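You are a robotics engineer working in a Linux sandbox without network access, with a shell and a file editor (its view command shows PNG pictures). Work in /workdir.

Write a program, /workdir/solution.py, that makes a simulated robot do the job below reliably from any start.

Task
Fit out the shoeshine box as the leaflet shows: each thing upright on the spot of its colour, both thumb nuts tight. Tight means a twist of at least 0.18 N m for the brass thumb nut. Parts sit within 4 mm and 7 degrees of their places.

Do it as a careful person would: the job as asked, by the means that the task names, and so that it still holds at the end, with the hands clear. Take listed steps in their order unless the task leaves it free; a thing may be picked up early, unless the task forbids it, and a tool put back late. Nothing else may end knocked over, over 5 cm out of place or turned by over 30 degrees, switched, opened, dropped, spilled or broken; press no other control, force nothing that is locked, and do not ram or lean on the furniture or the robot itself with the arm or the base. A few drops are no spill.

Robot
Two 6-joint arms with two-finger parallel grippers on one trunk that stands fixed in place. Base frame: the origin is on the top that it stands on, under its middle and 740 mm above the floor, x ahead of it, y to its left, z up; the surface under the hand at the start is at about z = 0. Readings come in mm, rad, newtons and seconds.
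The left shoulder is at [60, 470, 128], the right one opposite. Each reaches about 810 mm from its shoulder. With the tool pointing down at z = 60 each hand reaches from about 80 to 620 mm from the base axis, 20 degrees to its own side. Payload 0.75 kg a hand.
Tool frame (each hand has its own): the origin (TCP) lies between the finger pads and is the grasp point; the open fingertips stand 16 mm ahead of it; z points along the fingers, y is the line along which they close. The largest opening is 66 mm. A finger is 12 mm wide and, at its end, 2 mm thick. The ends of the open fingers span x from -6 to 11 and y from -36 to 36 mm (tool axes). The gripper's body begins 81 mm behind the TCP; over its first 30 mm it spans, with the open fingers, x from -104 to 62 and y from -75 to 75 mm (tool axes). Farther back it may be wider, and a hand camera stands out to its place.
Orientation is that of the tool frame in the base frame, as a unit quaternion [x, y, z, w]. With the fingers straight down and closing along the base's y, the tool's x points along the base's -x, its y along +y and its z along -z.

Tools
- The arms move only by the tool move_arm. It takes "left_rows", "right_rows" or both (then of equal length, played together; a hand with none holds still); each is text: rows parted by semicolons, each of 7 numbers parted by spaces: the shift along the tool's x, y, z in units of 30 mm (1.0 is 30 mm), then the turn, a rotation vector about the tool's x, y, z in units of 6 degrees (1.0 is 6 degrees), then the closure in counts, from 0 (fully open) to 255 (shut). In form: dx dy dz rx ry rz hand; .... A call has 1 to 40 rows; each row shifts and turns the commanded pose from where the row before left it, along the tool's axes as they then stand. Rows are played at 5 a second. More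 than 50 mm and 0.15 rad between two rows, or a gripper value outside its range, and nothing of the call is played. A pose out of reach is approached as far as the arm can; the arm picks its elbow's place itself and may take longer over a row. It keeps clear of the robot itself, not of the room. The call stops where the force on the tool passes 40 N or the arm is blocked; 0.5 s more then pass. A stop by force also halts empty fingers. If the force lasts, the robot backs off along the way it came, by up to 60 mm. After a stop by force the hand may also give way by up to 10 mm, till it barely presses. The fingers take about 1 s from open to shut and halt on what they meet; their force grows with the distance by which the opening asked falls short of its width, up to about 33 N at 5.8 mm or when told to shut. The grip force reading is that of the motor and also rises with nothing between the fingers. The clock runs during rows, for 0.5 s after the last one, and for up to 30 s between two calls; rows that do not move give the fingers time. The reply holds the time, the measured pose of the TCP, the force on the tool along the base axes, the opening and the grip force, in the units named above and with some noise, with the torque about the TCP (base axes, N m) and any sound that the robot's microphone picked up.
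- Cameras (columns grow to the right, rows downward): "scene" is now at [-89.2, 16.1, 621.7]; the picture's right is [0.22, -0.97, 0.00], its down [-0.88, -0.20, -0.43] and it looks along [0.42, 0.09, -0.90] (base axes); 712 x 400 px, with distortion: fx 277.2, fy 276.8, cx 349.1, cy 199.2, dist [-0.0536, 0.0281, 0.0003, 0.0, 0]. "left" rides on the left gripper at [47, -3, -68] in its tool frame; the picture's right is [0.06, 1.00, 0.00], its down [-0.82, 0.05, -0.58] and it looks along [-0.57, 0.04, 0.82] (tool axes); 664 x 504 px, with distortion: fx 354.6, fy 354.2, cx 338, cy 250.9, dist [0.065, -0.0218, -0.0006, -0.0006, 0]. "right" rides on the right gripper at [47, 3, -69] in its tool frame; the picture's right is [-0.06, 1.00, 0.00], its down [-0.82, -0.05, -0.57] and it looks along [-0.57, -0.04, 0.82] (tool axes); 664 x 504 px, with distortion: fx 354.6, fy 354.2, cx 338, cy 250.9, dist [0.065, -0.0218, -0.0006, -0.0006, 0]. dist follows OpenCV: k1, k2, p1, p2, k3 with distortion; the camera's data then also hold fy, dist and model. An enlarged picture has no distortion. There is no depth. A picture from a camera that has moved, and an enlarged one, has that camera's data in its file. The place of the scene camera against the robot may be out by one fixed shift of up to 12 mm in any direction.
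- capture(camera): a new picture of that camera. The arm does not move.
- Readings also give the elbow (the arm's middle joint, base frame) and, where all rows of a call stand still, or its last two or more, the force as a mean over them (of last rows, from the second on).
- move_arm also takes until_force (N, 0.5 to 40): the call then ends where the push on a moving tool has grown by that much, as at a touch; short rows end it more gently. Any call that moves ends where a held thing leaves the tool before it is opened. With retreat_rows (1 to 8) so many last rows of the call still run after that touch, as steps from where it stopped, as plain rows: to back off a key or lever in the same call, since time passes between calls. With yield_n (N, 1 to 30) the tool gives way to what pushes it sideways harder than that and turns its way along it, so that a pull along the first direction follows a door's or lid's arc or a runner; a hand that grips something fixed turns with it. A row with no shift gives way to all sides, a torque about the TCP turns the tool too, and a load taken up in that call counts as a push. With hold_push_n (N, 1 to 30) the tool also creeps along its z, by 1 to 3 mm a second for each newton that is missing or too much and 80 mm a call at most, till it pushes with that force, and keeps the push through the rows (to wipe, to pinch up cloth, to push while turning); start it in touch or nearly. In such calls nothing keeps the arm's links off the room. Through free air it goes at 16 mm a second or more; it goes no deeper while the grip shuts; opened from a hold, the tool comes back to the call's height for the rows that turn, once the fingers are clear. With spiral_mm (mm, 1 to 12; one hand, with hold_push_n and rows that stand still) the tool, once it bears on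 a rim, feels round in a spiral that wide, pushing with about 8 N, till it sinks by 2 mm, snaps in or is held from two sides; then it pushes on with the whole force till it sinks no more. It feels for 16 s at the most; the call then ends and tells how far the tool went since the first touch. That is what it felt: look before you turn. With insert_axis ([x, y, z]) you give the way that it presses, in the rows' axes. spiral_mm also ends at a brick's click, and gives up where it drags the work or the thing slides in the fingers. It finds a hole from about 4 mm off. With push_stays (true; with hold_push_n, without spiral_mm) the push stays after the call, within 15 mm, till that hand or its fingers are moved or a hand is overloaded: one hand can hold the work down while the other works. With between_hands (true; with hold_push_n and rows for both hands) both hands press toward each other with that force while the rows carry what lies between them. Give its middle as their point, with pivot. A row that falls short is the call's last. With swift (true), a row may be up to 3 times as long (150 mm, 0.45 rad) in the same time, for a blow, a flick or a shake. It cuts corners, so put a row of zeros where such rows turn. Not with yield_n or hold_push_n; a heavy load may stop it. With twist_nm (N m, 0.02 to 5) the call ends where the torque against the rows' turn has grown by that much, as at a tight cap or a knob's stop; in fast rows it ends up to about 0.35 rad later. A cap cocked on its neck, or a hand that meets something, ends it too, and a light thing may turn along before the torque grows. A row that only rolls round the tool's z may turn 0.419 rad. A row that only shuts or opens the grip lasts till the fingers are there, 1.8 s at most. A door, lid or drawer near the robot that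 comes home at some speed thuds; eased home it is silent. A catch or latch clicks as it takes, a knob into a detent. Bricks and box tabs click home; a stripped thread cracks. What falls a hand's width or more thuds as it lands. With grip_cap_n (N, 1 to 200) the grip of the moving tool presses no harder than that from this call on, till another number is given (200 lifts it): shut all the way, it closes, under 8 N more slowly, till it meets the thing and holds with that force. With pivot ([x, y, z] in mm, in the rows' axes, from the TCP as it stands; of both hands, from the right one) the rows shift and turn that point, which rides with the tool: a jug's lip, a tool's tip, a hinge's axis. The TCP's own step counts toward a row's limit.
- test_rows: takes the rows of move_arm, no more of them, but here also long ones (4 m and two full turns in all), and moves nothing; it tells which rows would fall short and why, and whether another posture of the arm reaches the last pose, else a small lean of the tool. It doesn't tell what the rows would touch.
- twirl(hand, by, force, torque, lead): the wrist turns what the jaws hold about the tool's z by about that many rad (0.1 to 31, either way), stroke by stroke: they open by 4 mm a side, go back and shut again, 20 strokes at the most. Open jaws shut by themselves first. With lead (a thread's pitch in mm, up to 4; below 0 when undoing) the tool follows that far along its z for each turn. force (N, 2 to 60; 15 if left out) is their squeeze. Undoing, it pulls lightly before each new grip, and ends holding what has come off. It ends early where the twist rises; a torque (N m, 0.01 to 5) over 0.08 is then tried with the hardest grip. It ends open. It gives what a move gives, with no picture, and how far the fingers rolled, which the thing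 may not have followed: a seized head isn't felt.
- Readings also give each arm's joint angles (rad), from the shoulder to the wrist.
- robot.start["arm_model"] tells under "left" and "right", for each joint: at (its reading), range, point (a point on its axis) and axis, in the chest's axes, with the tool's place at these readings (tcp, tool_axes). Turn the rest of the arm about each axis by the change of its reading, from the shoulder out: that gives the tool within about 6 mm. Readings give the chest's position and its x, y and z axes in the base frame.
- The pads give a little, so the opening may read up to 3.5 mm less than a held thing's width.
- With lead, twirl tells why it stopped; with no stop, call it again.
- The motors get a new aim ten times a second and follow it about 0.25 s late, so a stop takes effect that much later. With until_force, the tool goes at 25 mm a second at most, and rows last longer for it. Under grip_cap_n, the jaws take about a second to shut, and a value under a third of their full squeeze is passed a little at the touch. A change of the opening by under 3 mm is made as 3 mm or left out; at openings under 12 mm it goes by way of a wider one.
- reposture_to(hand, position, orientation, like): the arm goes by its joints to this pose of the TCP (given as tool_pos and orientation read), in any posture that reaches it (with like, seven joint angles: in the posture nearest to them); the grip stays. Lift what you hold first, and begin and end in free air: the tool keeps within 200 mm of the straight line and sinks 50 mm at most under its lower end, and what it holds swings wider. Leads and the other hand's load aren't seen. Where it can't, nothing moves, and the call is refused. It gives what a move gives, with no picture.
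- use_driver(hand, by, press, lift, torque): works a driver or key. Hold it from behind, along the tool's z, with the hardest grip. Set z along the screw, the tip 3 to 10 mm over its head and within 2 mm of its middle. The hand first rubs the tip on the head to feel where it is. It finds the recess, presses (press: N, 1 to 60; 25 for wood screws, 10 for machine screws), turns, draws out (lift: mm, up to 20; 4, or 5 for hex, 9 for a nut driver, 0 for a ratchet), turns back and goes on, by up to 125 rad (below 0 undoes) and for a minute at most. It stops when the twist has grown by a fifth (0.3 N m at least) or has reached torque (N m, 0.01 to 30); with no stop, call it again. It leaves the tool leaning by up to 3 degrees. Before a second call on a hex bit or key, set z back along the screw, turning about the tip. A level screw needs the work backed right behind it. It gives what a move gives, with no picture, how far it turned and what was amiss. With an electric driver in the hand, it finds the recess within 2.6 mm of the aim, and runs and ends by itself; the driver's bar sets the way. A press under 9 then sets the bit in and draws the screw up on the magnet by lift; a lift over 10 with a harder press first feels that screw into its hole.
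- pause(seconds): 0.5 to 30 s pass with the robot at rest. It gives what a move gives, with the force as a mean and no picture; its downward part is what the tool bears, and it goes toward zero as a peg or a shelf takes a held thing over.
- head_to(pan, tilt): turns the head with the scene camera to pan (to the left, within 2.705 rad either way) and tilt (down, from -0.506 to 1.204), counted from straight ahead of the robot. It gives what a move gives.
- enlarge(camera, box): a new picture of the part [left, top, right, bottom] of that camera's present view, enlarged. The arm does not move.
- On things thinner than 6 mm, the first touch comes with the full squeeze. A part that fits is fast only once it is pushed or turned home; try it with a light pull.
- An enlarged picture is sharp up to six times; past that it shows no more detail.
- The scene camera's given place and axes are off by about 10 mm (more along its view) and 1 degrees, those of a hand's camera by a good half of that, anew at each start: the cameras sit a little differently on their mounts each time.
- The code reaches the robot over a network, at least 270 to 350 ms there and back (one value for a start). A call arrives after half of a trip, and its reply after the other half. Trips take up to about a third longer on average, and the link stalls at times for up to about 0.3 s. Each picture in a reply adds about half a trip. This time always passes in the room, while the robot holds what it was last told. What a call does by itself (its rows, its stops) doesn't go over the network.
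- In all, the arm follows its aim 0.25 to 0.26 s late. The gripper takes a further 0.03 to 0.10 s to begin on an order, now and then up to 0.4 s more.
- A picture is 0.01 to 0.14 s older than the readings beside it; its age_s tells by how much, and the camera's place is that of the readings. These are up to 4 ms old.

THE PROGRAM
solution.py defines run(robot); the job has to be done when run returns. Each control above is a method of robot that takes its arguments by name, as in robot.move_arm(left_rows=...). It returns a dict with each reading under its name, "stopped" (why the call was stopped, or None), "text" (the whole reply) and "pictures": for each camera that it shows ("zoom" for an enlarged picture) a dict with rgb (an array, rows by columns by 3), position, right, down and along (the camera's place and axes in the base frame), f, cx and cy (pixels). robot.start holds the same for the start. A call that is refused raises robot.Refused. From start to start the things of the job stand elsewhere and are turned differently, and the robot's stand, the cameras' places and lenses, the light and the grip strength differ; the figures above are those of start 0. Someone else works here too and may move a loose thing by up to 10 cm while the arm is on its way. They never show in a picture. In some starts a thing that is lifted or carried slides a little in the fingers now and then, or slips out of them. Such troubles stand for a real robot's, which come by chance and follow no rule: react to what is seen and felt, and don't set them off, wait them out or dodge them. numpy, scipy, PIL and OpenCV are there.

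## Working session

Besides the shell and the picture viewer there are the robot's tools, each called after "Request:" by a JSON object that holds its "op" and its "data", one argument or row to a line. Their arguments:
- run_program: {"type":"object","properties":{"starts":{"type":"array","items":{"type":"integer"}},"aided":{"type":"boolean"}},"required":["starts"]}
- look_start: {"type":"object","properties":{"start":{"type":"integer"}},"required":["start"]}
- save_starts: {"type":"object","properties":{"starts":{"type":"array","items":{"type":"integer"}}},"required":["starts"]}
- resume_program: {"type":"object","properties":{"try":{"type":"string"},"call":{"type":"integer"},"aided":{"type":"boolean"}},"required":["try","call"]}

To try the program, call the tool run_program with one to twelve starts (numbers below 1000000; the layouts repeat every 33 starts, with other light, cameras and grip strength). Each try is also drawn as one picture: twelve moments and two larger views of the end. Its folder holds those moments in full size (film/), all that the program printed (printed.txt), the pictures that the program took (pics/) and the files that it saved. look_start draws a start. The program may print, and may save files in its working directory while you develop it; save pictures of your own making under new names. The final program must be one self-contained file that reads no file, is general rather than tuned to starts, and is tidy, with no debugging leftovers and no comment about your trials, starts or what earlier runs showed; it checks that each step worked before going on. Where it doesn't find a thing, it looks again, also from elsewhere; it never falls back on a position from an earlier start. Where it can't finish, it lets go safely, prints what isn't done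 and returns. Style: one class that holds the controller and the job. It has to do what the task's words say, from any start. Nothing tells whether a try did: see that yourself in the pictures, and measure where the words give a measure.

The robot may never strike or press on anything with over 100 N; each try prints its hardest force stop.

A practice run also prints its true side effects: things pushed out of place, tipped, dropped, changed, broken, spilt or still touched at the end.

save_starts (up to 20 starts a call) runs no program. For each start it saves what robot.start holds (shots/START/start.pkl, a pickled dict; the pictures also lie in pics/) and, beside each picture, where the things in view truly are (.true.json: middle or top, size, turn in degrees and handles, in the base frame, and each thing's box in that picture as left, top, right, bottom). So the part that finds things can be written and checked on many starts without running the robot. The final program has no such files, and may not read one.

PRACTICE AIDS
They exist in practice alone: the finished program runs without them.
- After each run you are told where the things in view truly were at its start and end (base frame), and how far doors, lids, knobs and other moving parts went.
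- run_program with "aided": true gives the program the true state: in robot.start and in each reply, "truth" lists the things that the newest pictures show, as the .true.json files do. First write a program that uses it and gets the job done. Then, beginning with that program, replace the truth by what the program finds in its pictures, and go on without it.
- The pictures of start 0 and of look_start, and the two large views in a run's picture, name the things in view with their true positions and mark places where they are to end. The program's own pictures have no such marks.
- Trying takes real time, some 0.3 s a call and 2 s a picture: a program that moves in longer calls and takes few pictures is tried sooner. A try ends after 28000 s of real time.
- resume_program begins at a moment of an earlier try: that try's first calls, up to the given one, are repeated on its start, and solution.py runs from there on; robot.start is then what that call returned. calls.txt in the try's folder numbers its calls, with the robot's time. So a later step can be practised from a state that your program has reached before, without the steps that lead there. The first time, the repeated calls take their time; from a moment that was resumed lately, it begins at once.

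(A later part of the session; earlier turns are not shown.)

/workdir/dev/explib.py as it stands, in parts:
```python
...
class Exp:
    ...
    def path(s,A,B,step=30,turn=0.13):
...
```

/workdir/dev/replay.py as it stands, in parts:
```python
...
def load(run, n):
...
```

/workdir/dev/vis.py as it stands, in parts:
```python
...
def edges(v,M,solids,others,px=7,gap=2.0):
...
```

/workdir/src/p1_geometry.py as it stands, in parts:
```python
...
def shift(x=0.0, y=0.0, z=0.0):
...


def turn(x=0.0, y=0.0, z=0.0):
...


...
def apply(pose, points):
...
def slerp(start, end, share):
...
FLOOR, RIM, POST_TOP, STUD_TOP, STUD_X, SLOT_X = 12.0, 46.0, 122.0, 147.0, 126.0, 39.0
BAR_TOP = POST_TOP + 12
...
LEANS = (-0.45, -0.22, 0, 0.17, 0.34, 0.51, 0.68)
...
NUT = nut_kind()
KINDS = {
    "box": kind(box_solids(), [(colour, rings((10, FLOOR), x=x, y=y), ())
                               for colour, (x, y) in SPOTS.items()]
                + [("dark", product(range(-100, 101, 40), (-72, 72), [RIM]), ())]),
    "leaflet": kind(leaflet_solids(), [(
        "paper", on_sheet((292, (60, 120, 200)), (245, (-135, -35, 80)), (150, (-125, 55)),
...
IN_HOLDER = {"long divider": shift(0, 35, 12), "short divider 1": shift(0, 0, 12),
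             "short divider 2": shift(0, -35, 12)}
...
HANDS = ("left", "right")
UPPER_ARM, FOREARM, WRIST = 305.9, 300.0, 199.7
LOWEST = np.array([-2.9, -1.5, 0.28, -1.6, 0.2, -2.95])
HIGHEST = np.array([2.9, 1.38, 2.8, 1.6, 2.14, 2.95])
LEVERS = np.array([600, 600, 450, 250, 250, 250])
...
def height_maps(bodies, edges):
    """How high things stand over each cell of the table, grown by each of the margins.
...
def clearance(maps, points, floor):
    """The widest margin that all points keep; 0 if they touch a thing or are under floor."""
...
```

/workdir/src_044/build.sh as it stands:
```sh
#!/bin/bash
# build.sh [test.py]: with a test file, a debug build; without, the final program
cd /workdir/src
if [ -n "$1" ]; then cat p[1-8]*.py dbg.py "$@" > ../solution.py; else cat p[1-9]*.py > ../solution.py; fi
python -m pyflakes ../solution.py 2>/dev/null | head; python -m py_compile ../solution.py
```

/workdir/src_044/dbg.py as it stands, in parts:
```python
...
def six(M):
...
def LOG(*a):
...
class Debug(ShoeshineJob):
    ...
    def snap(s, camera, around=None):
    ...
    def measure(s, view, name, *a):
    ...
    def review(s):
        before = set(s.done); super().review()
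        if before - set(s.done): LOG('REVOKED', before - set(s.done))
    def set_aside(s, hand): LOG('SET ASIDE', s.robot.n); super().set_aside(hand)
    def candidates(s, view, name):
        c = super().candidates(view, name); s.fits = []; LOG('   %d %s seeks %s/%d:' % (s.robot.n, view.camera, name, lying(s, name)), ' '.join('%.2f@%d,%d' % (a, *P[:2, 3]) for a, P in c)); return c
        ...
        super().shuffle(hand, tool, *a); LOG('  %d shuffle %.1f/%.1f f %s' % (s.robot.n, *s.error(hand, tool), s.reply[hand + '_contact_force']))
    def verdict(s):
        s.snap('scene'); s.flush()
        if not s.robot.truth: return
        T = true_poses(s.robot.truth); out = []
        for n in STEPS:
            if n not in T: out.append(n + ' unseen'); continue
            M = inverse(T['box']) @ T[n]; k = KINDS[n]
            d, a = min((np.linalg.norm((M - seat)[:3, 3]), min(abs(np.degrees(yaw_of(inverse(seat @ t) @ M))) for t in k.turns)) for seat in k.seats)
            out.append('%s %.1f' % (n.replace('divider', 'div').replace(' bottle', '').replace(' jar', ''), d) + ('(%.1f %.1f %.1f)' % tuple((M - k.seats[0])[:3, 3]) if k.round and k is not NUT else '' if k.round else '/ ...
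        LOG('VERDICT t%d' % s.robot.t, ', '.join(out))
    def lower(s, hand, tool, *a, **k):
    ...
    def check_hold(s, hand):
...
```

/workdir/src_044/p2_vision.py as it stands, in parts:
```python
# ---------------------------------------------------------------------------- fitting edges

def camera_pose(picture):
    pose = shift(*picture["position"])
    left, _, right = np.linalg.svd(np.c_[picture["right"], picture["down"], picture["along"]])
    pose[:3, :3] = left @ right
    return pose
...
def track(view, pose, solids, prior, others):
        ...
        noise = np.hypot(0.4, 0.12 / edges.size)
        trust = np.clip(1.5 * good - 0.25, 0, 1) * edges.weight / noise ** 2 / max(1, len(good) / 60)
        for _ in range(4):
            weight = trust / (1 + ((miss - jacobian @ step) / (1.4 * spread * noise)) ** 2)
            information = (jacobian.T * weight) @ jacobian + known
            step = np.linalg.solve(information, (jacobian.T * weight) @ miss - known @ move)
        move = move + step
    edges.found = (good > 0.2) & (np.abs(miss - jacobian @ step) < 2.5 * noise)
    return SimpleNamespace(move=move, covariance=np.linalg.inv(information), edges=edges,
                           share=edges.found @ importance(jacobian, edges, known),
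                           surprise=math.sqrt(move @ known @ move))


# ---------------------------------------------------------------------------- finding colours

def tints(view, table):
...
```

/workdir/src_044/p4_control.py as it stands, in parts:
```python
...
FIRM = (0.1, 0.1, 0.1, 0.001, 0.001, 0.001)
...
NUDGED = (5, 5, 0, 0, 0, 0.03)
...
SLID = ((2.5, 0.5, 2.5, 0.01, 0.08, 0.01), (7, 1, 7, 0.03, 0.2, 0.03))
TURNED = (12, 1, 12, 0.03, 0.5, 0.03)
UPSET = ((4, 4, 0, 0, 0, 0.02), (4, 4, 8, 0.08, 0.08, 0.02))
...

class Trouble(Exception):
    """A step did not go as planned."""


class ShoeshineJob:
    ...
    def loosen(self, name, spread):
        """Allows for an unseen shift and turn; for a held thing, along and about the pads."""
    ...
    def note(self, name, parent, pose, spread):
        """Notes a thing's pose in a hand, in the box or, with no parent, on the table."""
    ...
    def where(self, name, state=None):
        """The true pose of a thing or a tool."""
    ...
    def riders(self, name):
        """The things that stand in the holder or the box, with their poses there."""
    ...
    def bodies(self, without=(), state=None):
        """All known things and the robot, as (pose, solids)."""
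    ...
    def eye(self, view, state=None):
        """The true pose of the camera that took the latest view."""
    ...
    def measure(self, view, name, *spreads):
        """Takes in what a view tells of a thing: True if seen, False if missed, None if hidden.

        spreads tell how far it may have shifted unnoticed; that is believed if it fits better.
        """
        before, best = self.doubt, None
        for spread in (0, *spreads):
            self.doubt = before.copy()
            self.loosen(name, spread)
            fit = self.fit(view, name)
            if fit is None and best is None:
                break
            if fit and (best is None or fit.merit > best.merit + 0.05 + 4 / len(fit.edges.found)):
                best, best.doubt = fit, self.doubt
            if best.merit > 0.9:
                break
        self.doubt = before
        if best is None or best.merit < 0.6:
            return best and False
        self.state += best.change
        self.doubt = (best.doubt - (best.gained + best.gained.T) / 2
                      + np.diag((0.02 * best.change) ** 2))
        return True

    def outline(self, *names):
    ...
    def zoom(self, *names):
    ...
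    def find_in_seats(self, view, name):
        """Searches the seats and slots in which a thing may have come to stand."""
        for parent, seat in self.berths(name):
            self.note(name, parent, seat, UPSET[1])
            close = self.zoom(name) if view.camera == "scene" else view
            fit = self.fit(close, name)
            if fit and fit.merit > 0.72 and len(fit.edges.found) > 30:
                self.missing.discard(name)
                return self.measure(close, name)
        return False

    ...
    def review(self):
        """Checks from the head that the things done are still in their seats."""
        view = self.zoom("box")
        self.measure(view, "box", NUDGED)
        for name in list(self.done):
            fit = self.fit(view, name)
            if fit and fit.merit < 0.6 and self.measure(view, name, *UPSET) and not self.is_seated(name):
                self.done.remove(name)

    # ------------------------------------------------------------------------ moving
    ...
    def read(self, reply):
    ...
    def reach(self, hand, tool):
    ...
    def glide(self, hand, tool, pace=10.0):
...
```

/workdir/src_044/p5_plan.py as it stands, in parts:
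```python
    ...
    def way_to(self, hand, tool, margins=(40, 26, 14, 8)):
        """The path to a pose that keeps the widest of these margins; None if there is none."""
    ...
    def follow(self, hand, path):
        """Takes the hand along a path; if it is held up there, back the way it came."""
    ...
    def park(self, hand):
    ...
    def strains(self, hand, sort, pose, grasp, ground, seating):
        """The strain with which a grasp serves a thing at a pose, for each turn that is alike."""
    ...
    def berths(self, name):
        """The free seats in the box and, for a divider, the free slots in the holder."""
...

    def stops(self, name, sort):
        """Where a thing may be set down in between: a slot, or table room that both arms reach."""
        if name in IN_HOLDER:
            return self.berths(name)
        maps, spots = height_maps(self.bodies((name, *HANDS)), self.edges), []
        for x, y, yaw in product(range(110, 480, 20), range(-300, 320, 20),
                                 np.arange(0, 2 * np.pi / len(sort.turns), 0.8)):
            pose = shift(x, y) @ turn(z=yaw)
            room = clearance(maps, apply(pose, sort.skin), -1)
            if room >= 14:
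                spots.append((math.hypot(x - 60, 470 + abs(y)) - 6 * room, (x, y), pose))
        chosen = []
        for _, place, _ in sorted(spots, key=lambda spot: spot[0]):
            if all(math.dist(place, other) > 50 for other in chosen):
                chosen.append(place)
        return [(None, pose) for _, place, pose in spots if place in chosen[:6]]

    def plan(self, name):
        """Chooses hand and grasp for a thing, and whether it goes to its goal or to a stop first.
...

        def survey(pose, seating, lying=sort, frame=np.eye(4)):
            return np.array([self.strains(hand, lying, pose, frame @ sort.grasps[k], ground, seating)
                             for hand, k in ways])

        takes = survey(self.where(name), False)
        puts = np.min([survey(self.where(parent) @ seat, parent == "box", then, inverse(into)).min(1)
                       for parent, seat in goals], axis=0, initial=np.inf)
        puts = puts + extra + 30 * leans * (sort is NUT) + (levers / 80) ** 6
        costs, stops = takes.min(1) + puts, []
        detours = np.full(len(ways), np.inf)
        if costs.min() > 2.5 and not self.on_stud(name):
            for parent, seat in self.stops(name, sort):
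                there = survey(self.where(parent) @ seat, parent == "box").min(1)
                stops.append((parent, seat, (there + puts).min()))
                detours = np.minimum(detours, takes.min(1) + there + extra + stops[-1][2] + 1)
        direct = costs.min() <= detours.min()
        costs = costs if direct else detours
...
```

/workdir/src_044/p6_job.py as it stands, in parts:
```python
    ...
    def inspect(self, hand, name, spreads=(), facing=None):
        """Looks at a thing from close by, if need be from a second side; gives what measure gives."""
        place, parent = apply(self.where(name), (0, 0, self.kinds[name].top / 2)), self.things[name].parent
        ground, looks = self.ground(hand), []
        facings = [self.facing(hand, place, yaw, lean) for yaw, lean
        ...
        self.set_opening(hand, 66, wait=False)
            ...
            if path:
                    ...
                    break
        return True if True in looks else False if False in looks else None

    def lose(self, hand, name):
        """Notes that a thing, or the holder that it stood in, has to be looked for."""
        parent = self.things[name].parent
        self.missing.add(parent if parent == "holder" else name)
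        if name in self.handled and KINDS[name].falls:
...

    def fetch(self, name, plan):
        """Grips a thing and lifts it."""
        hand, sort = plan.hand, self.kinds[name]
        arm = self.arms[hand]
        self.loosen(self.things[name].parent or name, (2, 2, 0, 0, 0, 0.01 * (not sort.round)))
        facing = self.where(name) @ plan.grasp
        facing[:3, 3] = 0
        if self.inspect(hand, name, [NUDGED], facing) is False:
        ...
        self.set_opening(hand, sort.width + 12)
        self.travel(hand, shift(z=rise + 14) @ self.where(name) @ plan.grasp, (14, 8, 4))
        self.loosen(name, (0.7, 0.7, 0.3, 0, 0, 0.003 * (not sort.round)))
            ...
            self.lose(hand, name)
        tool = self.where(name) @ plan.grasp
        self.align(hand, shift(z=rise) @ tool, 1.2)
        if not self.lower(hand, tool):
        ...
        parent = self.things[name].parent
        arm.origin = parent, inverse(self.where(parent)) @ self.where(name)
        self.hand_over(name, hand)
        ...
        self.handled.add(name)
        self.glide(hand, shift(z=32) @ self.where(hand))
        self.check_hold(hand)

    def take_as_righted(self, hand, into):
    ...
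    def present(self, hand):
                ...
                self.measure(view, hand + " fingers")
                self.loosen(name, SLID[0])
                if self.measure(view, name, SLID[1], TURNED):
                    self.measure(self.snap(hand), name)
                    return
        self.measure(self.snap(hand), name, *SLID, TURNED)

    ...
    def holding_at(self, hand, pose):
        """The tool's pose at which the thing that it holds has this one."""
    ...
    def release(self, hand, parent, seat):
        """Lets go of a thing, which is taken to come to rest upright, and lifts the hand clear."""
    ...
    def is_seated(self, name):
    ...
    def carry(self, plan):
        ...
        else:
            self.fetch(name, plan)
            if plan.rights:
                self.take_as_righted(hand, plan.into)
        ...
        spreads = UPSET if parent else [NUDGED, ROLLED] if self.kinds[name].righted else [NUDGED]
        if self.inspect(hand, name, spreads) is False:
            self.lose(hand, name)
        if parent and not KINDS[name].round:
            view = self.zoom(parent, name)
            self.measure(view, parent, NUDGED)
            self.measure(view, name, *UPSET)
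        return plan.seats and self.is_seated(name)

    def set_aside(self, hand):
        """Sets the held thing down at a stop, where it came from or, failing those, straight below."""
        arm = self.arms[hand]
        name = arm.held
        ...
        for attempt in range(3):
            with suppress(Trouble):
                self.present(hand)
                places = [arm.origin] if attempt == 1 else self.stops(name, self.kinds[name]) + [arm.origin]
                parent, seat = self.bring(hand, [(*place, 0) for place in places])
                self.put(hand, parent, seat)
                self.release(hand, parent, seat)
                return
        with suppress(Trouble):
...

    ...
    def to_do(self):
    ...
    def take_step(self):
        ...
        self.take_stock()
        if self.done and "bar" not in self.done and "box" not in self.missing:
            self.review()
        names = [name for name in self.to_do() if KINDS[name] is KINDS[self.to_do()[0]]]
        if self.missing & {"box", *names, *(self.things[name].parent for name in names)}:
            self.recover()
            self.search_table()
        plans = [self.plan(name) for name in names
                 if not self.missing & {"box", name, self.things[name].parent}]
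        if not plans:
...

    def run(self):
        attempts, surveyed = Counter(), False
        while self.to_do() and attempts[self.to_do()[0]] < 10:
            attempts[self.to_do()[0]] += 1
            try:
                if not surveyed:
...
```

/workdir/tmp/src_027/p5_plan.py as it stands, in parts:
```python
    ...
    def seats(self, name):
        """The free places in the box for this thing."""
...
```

```bash
cd /workdir/src && python - <<'E'
import re
def sub(f, a, b):
    s = open(f).read(); assert s.count(a) == 1, (f, a, s.count(a)); open(f, 'w').write(s.replace(a, b))

# geometry
sub('p1_geometry.py', 'HIGHEST = np.array([2.9, 1.38, 2.8, 1.6, 2.14, 2.95])', 'HIGHEST = np.array([2.9, 1.38, 2.8, 1.6, 2.1, 2.95])')
sub('p1_geometry.py', '''                + [("dark", product(range(-100, 101, 40), (-72, 72), [RIM]), ())]),
''', '''                + [("dark", product(range(-100, 101, 40), (-72, 72), [RIM]), ())],
                1, 39.6, POST_TOP - 20, (-STUD_X, STUD_X), leans=LEANS[1:-2]),
''')

# measure
sub('p2_vision.py', '''    return SimpleNamespace(move=move, covariance=np.linalg.inv(information), edges=edges,
''', '''    return SimpleNamespace(move=move, covariance=np.linalg.inv(information), edges=edges, count=len(good),
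''')
sub('p4_control.py', '''            if fit is None and best is None:
                break
            if fit and (best is None or fit.merit > best.merit + 0.05 + 4 / len(fit.edges.found)):
                best, best.doubt = fit, self.doubt
            if best.merit > 0.9:
                break
        self.doubt = before
        if best is None or best.merit < 0.6:
            return best and False
''', '''            if fit and (best is None or outdoes(fit, best)):
                best, best.doubt = fit, self.doubt
            if best is None or best.merit > 0.9:
                break
        self.doubt = before
        if best is None or best.merit < 0.6:
            return False if best and best.count >= FEW_EDGES else None
''')
sub('p2_vision.py', '''# ---------------------------------------------------------------------------- finding colours
''', '''def outdoes(fit, other):
    """Whether a fit is clearly the better one, and not merely by having fewer edges in view."""
    merit = fit.merit * math.sqrt(min(1, fit.count / other.count))
    return fit.count >= FEW_EDGES and merit > other.merit + 0.05 + 4 / fit.count


# ---------------------------------------------------------------------------- finding colours
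''')
sub('p2_vision.py', '''fitting edges

def camera_pose''', '''fitting edges

FEW_EDGES = 30  # With fewer edge points in view, a fit can bear a belief out but not overturn it.


def camera_pose''')
sub('p4_control.py', '''        for parent, seat in self.berths(name):
            self.note(name, parent, seat, UPSET[1])
            close = self.zoom(name) if view.camera == "scene" else view
            fit = self.fit(close, name)
            if fit and fit.merit > 0.72 and len(fit.edges.found) > 30:
''', '''        for spread, (parent, seat) in product(UPSET, self.berths(name)):
            self.note(name, parent, seat, np.maximum(spread, FIRM))
            close = self.zoom(name) if view.camera == "scene" else view
            fit = self.fit(close, name)
            if fit and fit.merit > 0.72 and fit.count >= FEW_EDGES:
''')
sub('p4_control.py', '''        """Checks from the head that the things done are still in their seats."""
        view = self.zoom("box")
        self.measure(view, "box", NUDGED)
        for name in list(self.done):
            fit = self.fit(view, name)
            if fit and fit.merit < 0.6 and self.measure(view, name, *UPSET) and not self.is_seated(name):
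                self.done.remove(name)
''', '''        """Checks from the head which things in the box sit in their seats, while they can be got at."""
        view = self.zoom("box")
        self.measure(view, "box", NUDGED)
        for name in self.riders("box"):
            if name not in self.done:
                if KINDS[name] is not NUT and self.measure(view, name, *UPSET) and self.is_seated(name):
                    self.done.append(name)
            elif "bar" not in self.done:
                fit = self.fit(view, name)
                if fit and fit.merit < 0.6 and self.measure(view, name, *UPSET) and not self.is_seated(name):
                    self.done.remove(name)
''')

# planning
sub('p5_plan.py', '''    def stops(self, name, sort):
        """Where a thing may be set down in between: a slot, or table room that both arms reach."""
        if name in IN_HOLDER:
            return self.berths(name)
        maps''', '''    def slack(self, hand, nut):
        """How much farther than to a nut at this pose an arm reaches with its fingers upright."""
        wrist = apply(nut, (0, 0, STUD_TOP - BAR_TOP + 30 + WRIST))
        return UPPER_ARM + FOREARM - math.dist(wrist, self.arms[hand].shoulder)

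    def stud_slack(self, box):
        return min(max(self.slack(hand, box @ seat) for hand in HANDS) for seat in NUT.seats)

    def handier_place(self):
        """The free place close by at which the box would have its studs best within reach."""
        box = self.where("box")
        maps = height_maps(self.bodies(("box", *self.riders("box"), *HANDS)), self.edges)

        def room(pose):
            return min(clearance(maps, apply(slerp(box, pose, share), KINDS["box"].skin), -1)
                       for share in (0.5, 1))

        least, shifts = min(room(box), 8), range(-32, 33, 8)
        poses = [shift(x, y) @ box @ turn(z=yaw / 10) for x, y, yaw in product(shifts, shifts, range(-3, 4))
                 if math.hypot(x, y) < 35]
        return next(pose for pose in sorted(poses, key=self.stud_slack, reverse=True) if room(pose) >= least)

    def stops(self, name, sort):
        """Where a thing may be set down in between: in a slot or on the table."""
        return self.berths(name) if name in IN_HOLDER else self.free_spots(name, sort)

    def free_spots(self, name, sort):
        """Places on the table that have room for a thing and that both arms reach."""
        maps''')
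sub('p5_plan.py', '''        puts = puts + extra + 30 * leans * (sort is NUT) + (levers / 80) ** 6
''', '''        puts = puts + extra + (levers / 80) ** 6
        if sort is NUT:
            stud = self.where("box") @ goals[0][1]
            puts += 30 * leans + [100 * (self.slack(hand, stud) < 8) for hand, _ in ways]
''')

# handling
sub('p6_job.py', '''        return True if True in looks else False if False in looks else None

''', '''        return verdict(looks)

''')
sub('p4_control.py', '''class Trouble(Exception):
''', '''def verdict(looks):
    """True if one look saw a thing, False if one missed it, None if it was hidden from all."""
    return True if True in looks else False if False in looks else None


class Trouble(Exception):
''')
sub('p6_job.py', '''    def fetch(self, name, plan):
        """Grips a thing and lifts it."""
        hand, sort = plan.hand, self.kinds[name]
        arm = self.arms[hand]
        self.loosen(self.things[name].parent or name, (2, 2, 0, 0, 0, 0.01 * (not sort.round)))
        facing = self.where(name) @ plan.grasp
''', '''    def grip(self, hand, name, grasp):
        """Looks at a thing from close by and shuts the fingers on it."""
        arm, sort, parent = self.arms[hand], self.kinds[name], self.things[name].parent
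        self.loosen(parent or name, (2, 2, 0, 0, 0, 0.01 * (not sort.round)))
        facing = self.where(name) @ grasp
''')
sub('p6_job.py', '@ self.where(name) @ plan.grasp, (14, 8, 4))', '@ self.where(name) @ grasp, (14, 8, 4))')
sub('p6_job.py', '''        tool = self.where(name) @ plan.grasp
''', '''        tool = self.where(name) @ grasp
''')
sub('p6_job.py', '''        parent = self.things[name].parent
        arm.origin =''', '''        arm.origin =''')
sub('p6_job.py', '''        self.glide(hand, shift(z=32) @ self.where(hand))
        self.check_hold(hand)
''', '''
    def lift(self, hand):
        """Lifts the gripped thing, away from the arm's base if that is near, and nothing with it."""
        arm, tool = self.arms[hand], self.where(hand)
        name, parent = arm.held, arm.origin[0]
        out = tool[:2, 3] - arm.shoulder[:2]
        out *= 0.1 * (parent is None and np.linalg.norm(out) < 150)
        self.glide(hand, shift(*out, 32) @ tool)
        if parent == "box" and self.measure(self.zoom("box"), "box") is False:
            self.lower(hand, tool)
            self.release(hand, *arm.origin)
            raise Trouble(f"the {name} sticks in the box")
        self.check_hold(hand)

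    def slide_box(self, place):
        """Takes the box by a post and slides it over the table to a place close by."""
        sort, box = KINDS["box"], self.where("box")
        ground = height_maps(self.bodies(("box", *HANDS)), self.edges)
        hand, grasp = min(product(HANDS, sort.grasps), key=lambda way: sum(
            self.strains(way[0], sort, pose, way[1], ground, False)[0] for pose in (box, place)))
        self.park(HANDS[hand == "left"])
        self.grip(hand, "box", grasp)
        try:
            self.glide(hand, self.holding_at(hand, place), 3)
        finally:
            self.release(hand, None, np.eye(4))
        if self.inspect(hand, "box", [NUDGED]) is False:
            self.lose(hand, "box")
''')
sub('p6_job.py', '''                self.loosen(name, SLID[0])
                if self.measure(view, name, SLID[1], TURNED):
                    self.measure(self.snap(hand), name)
                    return
''', '''                belief = self.state.copy(), self.doubt.copy()
                self.loosen(name, SLID[0])
                if self.measure(view, name, SLID[1], TURNED) and self.measure(self.snap(hand), name):
                    return
                self.state, self.doubt = belief
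''')
sub('p6_job.py', '''            self.fetch(name, plan)
''', '''            self.grip(hand, name, plan.grasp)
            self.lift(hand)
''')
sub('p6_job.py', '''        if self.inspect(hand, name, spreads) is False:
            self.lose(hand, name)
        if parent and not KINDS[name].round:
            view = self.zoom(parent, name)
            self.measure(view, parent, NUDGED)
            self.measure(view, name, *UPSET)
        return''', '''        looks = [self.inspect(hand, name, spreads)]
        if parent and not (looks[0] and KINDS[name].round):
            view = self.zoom(parent, name)
            self.measure(view, parent, NUDGED)
            looks.append(self.measure(view, name, *UPSET))
        if verdict(looks) is False:
            self.lose(hand, name)
        return''')
sub('p6_job.py', '''        """Sets the held thing down at a stop, where it came from or, failing those, straight below."""
''', '''        """Sets the held thing down at a stop, where it came from or, failing those, as it hangs."""
''')
sub('p6_job.py', '''        with suppress(Trouble):
            self.lower(hand, shift(z=-self.outline(name)[:, 2].min()) @ self.where(hand))
''', '''        with suppress(Trouble):
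            places = [(*spot[:2, 3], 150) for _, spot in self.free_spots(name, self.kinds[name])]
            paths = (self.way_to(hand, shift(*place) @ self.facing(hand, place)) for place in places)
            self.follow(hand, next(filter(None, paths), None))
        with suppress(Trouble):
            self.lower(hand, shift(z=-self.outline(name)[:, 2].min()) @ self.where(hand))
''')
sub('p6_job.py', '''        if self.done and "bar" not in self.done and "box" not in self.missing:
            self.review()
        names = [name for name in self.to_do() if KINDS[name] is KINDS[self.to_do()[0]]]
''', '''        if self.riders("box") and "box" not in self.missing:
            self.review()
        names = [name for name in self.to_do() if KINDS[name] is KINDS[self.to_do()[0]]]
        if not names:
            return
''')
sub('p6_job.py', '''        plans = [self.plan(name) for name in names
''', '''        if "box" not in self.missing | self.handled and self.stud_slack(self.where("box")) < 11:
            place = self.handier_place()
            if self.stud_slack(place) > (8 if "bar" in self.done else 22):
                self.slide_box(place)
        plans = [self.plan(name) for name in names
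''')
sub('p6_job.py', '''        while self.to_do() and attempts[self.to_do()[0]] < 10:
            attempts[self.to_do()[0]] += 1
''', '''        while self.to_do() and attempts[len(self.done)] < 12:
            attempts[len(self.done)] += 1
''')
sub('dbg.py', '''    def verdict(s):''', '''    def slide_box(s, place):
        LOG('SLIDE BOX', s.robot.n, six(s.where('box')), '->', six(place), 'slack %.0f -> %.0f' % (s.stud_slack(s.where('box')), s.stud_slack(place)))
        try: super().slide_box(place)
        except Trouble as t: LOG('TROUBLE', s.robot.n, t); raise
        LOG('SLID BOX', s.robot.n, six(s.where('box')), 'slack %.0f' % s.stud_slack(s.where('box')))
    def verdict(s):''')
sub('dbg.py', '''        if before - set(s.done): LOG('REVOKED', before - set(s.done))
''', '''        if before - set(s.done): LOG('REVOKED', before - set(s.done))
        if set(s.done) - before: LOG('ACCEPTED', set(s.done) - before)
''')
E
./build.sh t3.py; cd /workdir; cat > tmp/bx.py <<'E'
import sys; sys.path.insert(0,'/workdir/dev')
from replay import *
import time
for n in (41,189,490):
  for m in range(n,n-12,-1):
    try: j,v=load('044_start114',m); break
    except FileNotFoundError: pass
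  t=time.time(); B=j.where('box'); P=j.handier_place(); print(m,six(B),j.stud_slack(B),six(P),j.stud_slack(P),time.time()-t)
  sort=KINDS['box']; ground=height_maps(j.bodies(('box',*HANDS)),j.edges)
  for h in HANDS: print(h,np.array([[j.strains(h,sort,p,g,ground,False)[0] for g in sort.grasps] for p in (B,P)]))
E
python tmp/bx.py
```

```text
41 [334.3 42.2 -0.0 | 0.1 0.0 176.8] -35.318950464180034 [310.3 66.2 -0.0 | -0.1 -0.0 -166.0] 22.656963660381848 0.10264897346496582
left [[  inf   inf   inf   inf   inf   inf   inf 34.27  0.22  0.22  0.17  0.1   0.26  0.15  0.48  0.31]
 [ 0.48   inf  1.79  2.17   inf  0.7    inf  0.35  0.22  0.22  0.14  0.13  0.21  0.2   0.39  0.37]]
right [[ inf  inf  inf  inf  inf  inf  inf  inf 2.07  inf 5.25 8.23  inf 2.65  inf 1.72]
 [ inf  inf  inf  inf  inf  inf  inf  inf 0.39  inf 1.18 1.35 3.68 0.49  inf 0.32]]
189 [333.7 43.2 -0.0 | 0.1 0.1 177.2] -33.49410337829431 [309.7 67.2 -0.0 | -0.1 -0.1 -165.6] 24.56227451493578 0.08344841003417969
left [[ inf  inf  inf  inf  inf  inf  inf 9.14 0.22 0.22 0.17 0.1  0.26 0.15 0.48 0.31]
 [0.45  inf 1.62 1.93  inf 0.64  inf 0.34 0.22 0.22 0.14 0.13 0.21 0.2  0.39 0.37]]
right [[ inf  inf  inf  inf  inf  inf  inf  inf 2.01  inf 5.02 7.64  inf 2.58  inf 1.67]
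 [ inf  inf  inf  inf  inf  inf  inf  inf 0.38  inf 1.17 1.34 3.7  0.48  inf 0.32]]
490 [333.7 42.4 -0.1 | 0.0 0.1 177.1] -34.11787421048075 [309.7 66.4 -0.1 | -0.0 -0.1 -165.7] 23.940960475913812 0.10108232498168945
left [[ inf  inf  inf  inf  inf  inf  inf 9.8  0.23 0.26 0.18 0.11 0.27 0.16 0.49 0.32]
 [0.46  inf 1.66 1.98  inf 0.66  inf 0.35 0.22 0.22 0.15 0.14 0.22 0.2  0.39 0.37]]
right [[  inf   inf   inf   inf   inf   inf   inf   inf  2.18   inf  6.62 14.11   inf  2.84   inf  1.79]
 [  inf   inf   inf   inf   inf   inf   inf   inf  0.41   inf  1.27  1.45  4.23  0.53   inf  0.33]]
```

```bash
cd /workdir; (python dev/plan_all.py $(seq 0 2 32) > tmp/pa0.txt 2>&1 &) ; python dev/plan_all.py $(seq 1 2 31) > tmp/pa1.txt 2>&1; sleep 20; cat tmp/pa0.txt tmp/pa1.txt | sort -n | cut -c1-200
```

```text
0 [640 560] L0@-11 L10@-40 L10@31 L29 R29 R0>L29 R0 R19 R39(2.4) L0@3 R0>L0 R0 L0@-10 15s
1 [640 592] L19@0 L10@-40>R10@31 L10@-40 R13>L0 R26(2.1) R0 R0>L10(2.7) R19(2.3) R0(3.8) R19@59 L0 R0 L26@-6(2.7) 14s
2 [748 560] L0@-11 L10@-40 L10@-31 R0>L29 R39 L29 R13 R19 R39(2.4) L10@-13 L0 R0(2.5) L10@-12 12s
3 [744 696] L0@-11 L10@-40 L10@-31 L29 R29 R0>L0 R0 R19 R39(2.4) L0@11 R0>L0 R0 L0@-10 16s
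4 [640 692] L0@-11 L10@-40 L10@40 R0>L19 R29 R10>L0 R10 R19 L29 L0@11 L0 L10>R0 L0@-10 12s
5 [744 600] L29@-1(2.1) L19@-41>R10@31 L29@-34(2.4) R10 R0 R0 R26 R0 R13 R10@13 R0>L0 R13>R0 L13@-8>R0@-10 20s
6 [748 560] L0@-11 L19@-23 L10@-31 R0 R19 R29 R0 R10 R26 L10@-120>L10@13 L0 R10>R0 L10@-12 12s
7 [740 688] L0@-11 L10@-31 L10@-40 R0 R19 R0>L0 R13 R13 L19 L10@-13 R0>L0 R0 L10@-12 17s
8 [640 560] L19@0 L10@-40>R10@-31 L10@-40 R0 R19 R29 R0 R10 R19 R10@13 R0>L0 R0 L19@-13(2.1) 16s
9 [752 600] L19@0 L19@-41(2.4) L10@-31 R29 R19 R0 R10>L10(2.5) L19 R0(3.5) R19@-59 R0>L0 R0 L0@-17>R26@-21 23s
10 [748 600] L19@0 L19@-23>R10@-31 L10@-31 R0 R10 R19 R0 R19 R10 R0@11 R0>L0 R0 L29@-15(2.0) 17s
11 [748 560] L0@-11 L10@-40 L10@-31 R10(2.1) R29 L29 R13 L0 R0>L0 L0@-3 R0>L0 R0 L0@-10 19s
12 [740 596] L10@-13 L10@-31>L10@-31 R10@-40 R0 R10 R29 R0 R13 R19 R10@13 R0>L0 R0 L26@-21 17s
13 [748 700] L0@-11 L0@-20 L0@-20 R0>L19 R29(2.0) R0>L0 R13 L10 R0>L13 L0@3 R0>L0 R0 L0@-17 22s
14 [752 560] L10@-13 L10@-31>L10@-31 R10@-40 R0 R10 R19 R0 R13 R13 L26@-129>R10@1 L0 R26>R0 L19@-13 16s
15 [640 596] L10@1 L10@-40 L10@-31 R10 R19 R19 R10>L0 R13>L0 R10>L10 L10@13 R0>L0 L19(111.9) L10@-15 21s
16 [748 692] L0@-11 L10@-40 L10@-40 R10 R29 R0>L0 R13 R26 R0>L0 L10@13 L0 R0 L10@-12 10s
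17 [640 560] L0@-11 L10@-31 L10@-40 R0>L29 L29 R0>L0 R26(3.0) R39(2.4) L29(2.3) L10@-13 R0>L0 R0(4.2) L10@-12 20s
18 [740 560] L10@-13 L10@40>R10@-31 L19@-23 R0 R0 R19 R0 R0 R13 R0@56 R0>L0 R10>R0 L26@-21 20s
19 [748 692] L0@-11 L10@-40 L10@31 R10>L19 L0 R10>L0 R13 R26 R10>L0 L0@-18 R0>L0 R0 L0@-17 18s
20 [640 560] L29@-1(2.2) L10@-40>R10@-31 L19@-32 R0 R19 R29 R0 R10 R19 R10@-13 L0(2.2) R0 L13@-8>R19@-14 10s
21 [640 640] L0@-11 L0@-29 L10@40 R0 R19 R10>L0 R0 L10 R29(2.4) L10@1 R0>L0 R0 L0@-17 15s
22 [752 592] L10@-13 L10@-31>L10@-31 R10@-40 R0 R19 R29 R0 R10 R19 L19@-14 R0>L0 R0 L19@-13 14s
23 [748 560] L19@0 L10@-31>L10@-31 R10@-40 R0 L29 R19 R0 R19 R10 L26@7 R0>L0 R13>R0 L19@-13 16s
24 [748 560] L0@-11 L10@-31 L10@-40 R0 R19 R0>L0 R0 R19 L29 L10@1 R0>L0 R0 L10@-12 15s
25 [744 560] L10@-13 R29@34(2.0) L10@-31 R0 R19 R29 R0 R10 R26(2.9) L26@67(2.8) R0>L0 R0 L19@-13 15s
26 [692 560] L0@-11 L19@-23 L10@-40 R0 R10 R19 R0 R0 R13 R0@56 R0>L0 R13>R0 L10@-12 15s
27 [700 644] L0@-11 L10@-31 L10@-40 R0 R10 R29 R0 R10 R26 L10@1 L0 R0 L0@-10 7s
28 [744 692] L0@-11 L10@-40 L10@31 L29 R29 R0>L0 R10 R19 R39(2.4) L10@-16 L0 R10>R0 L0@-10 11s
29 [744 692] L0@-11 L0@-29 L10@-40 R10 R29 R10>L0 R0 R19 R39(2.4) L0@-11 R0>L0 R0 L0@-10 14s
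30 [652 548] L29@-1(2.5) R39@36(3.1) R39@36(3.7) R0 R0 R0 R13(2.4) R13 R0 R0@-3 R0(2.1) R0 L0@-17>R0@-10 6s
31 [692 564] L10@1 L10@-40 L10@40 R10 L10 R10>L0 R13 R19 R39(2.4) L0@3 L0 R0 L0@-10 8s
32 [640 704] L0@-11 L10@-31 L10@31 L29 R19 R10 R0>L0 R26(2.4) R0>L29 L0@11 R0>L0 R0(2.0) L10@-15 15s
```

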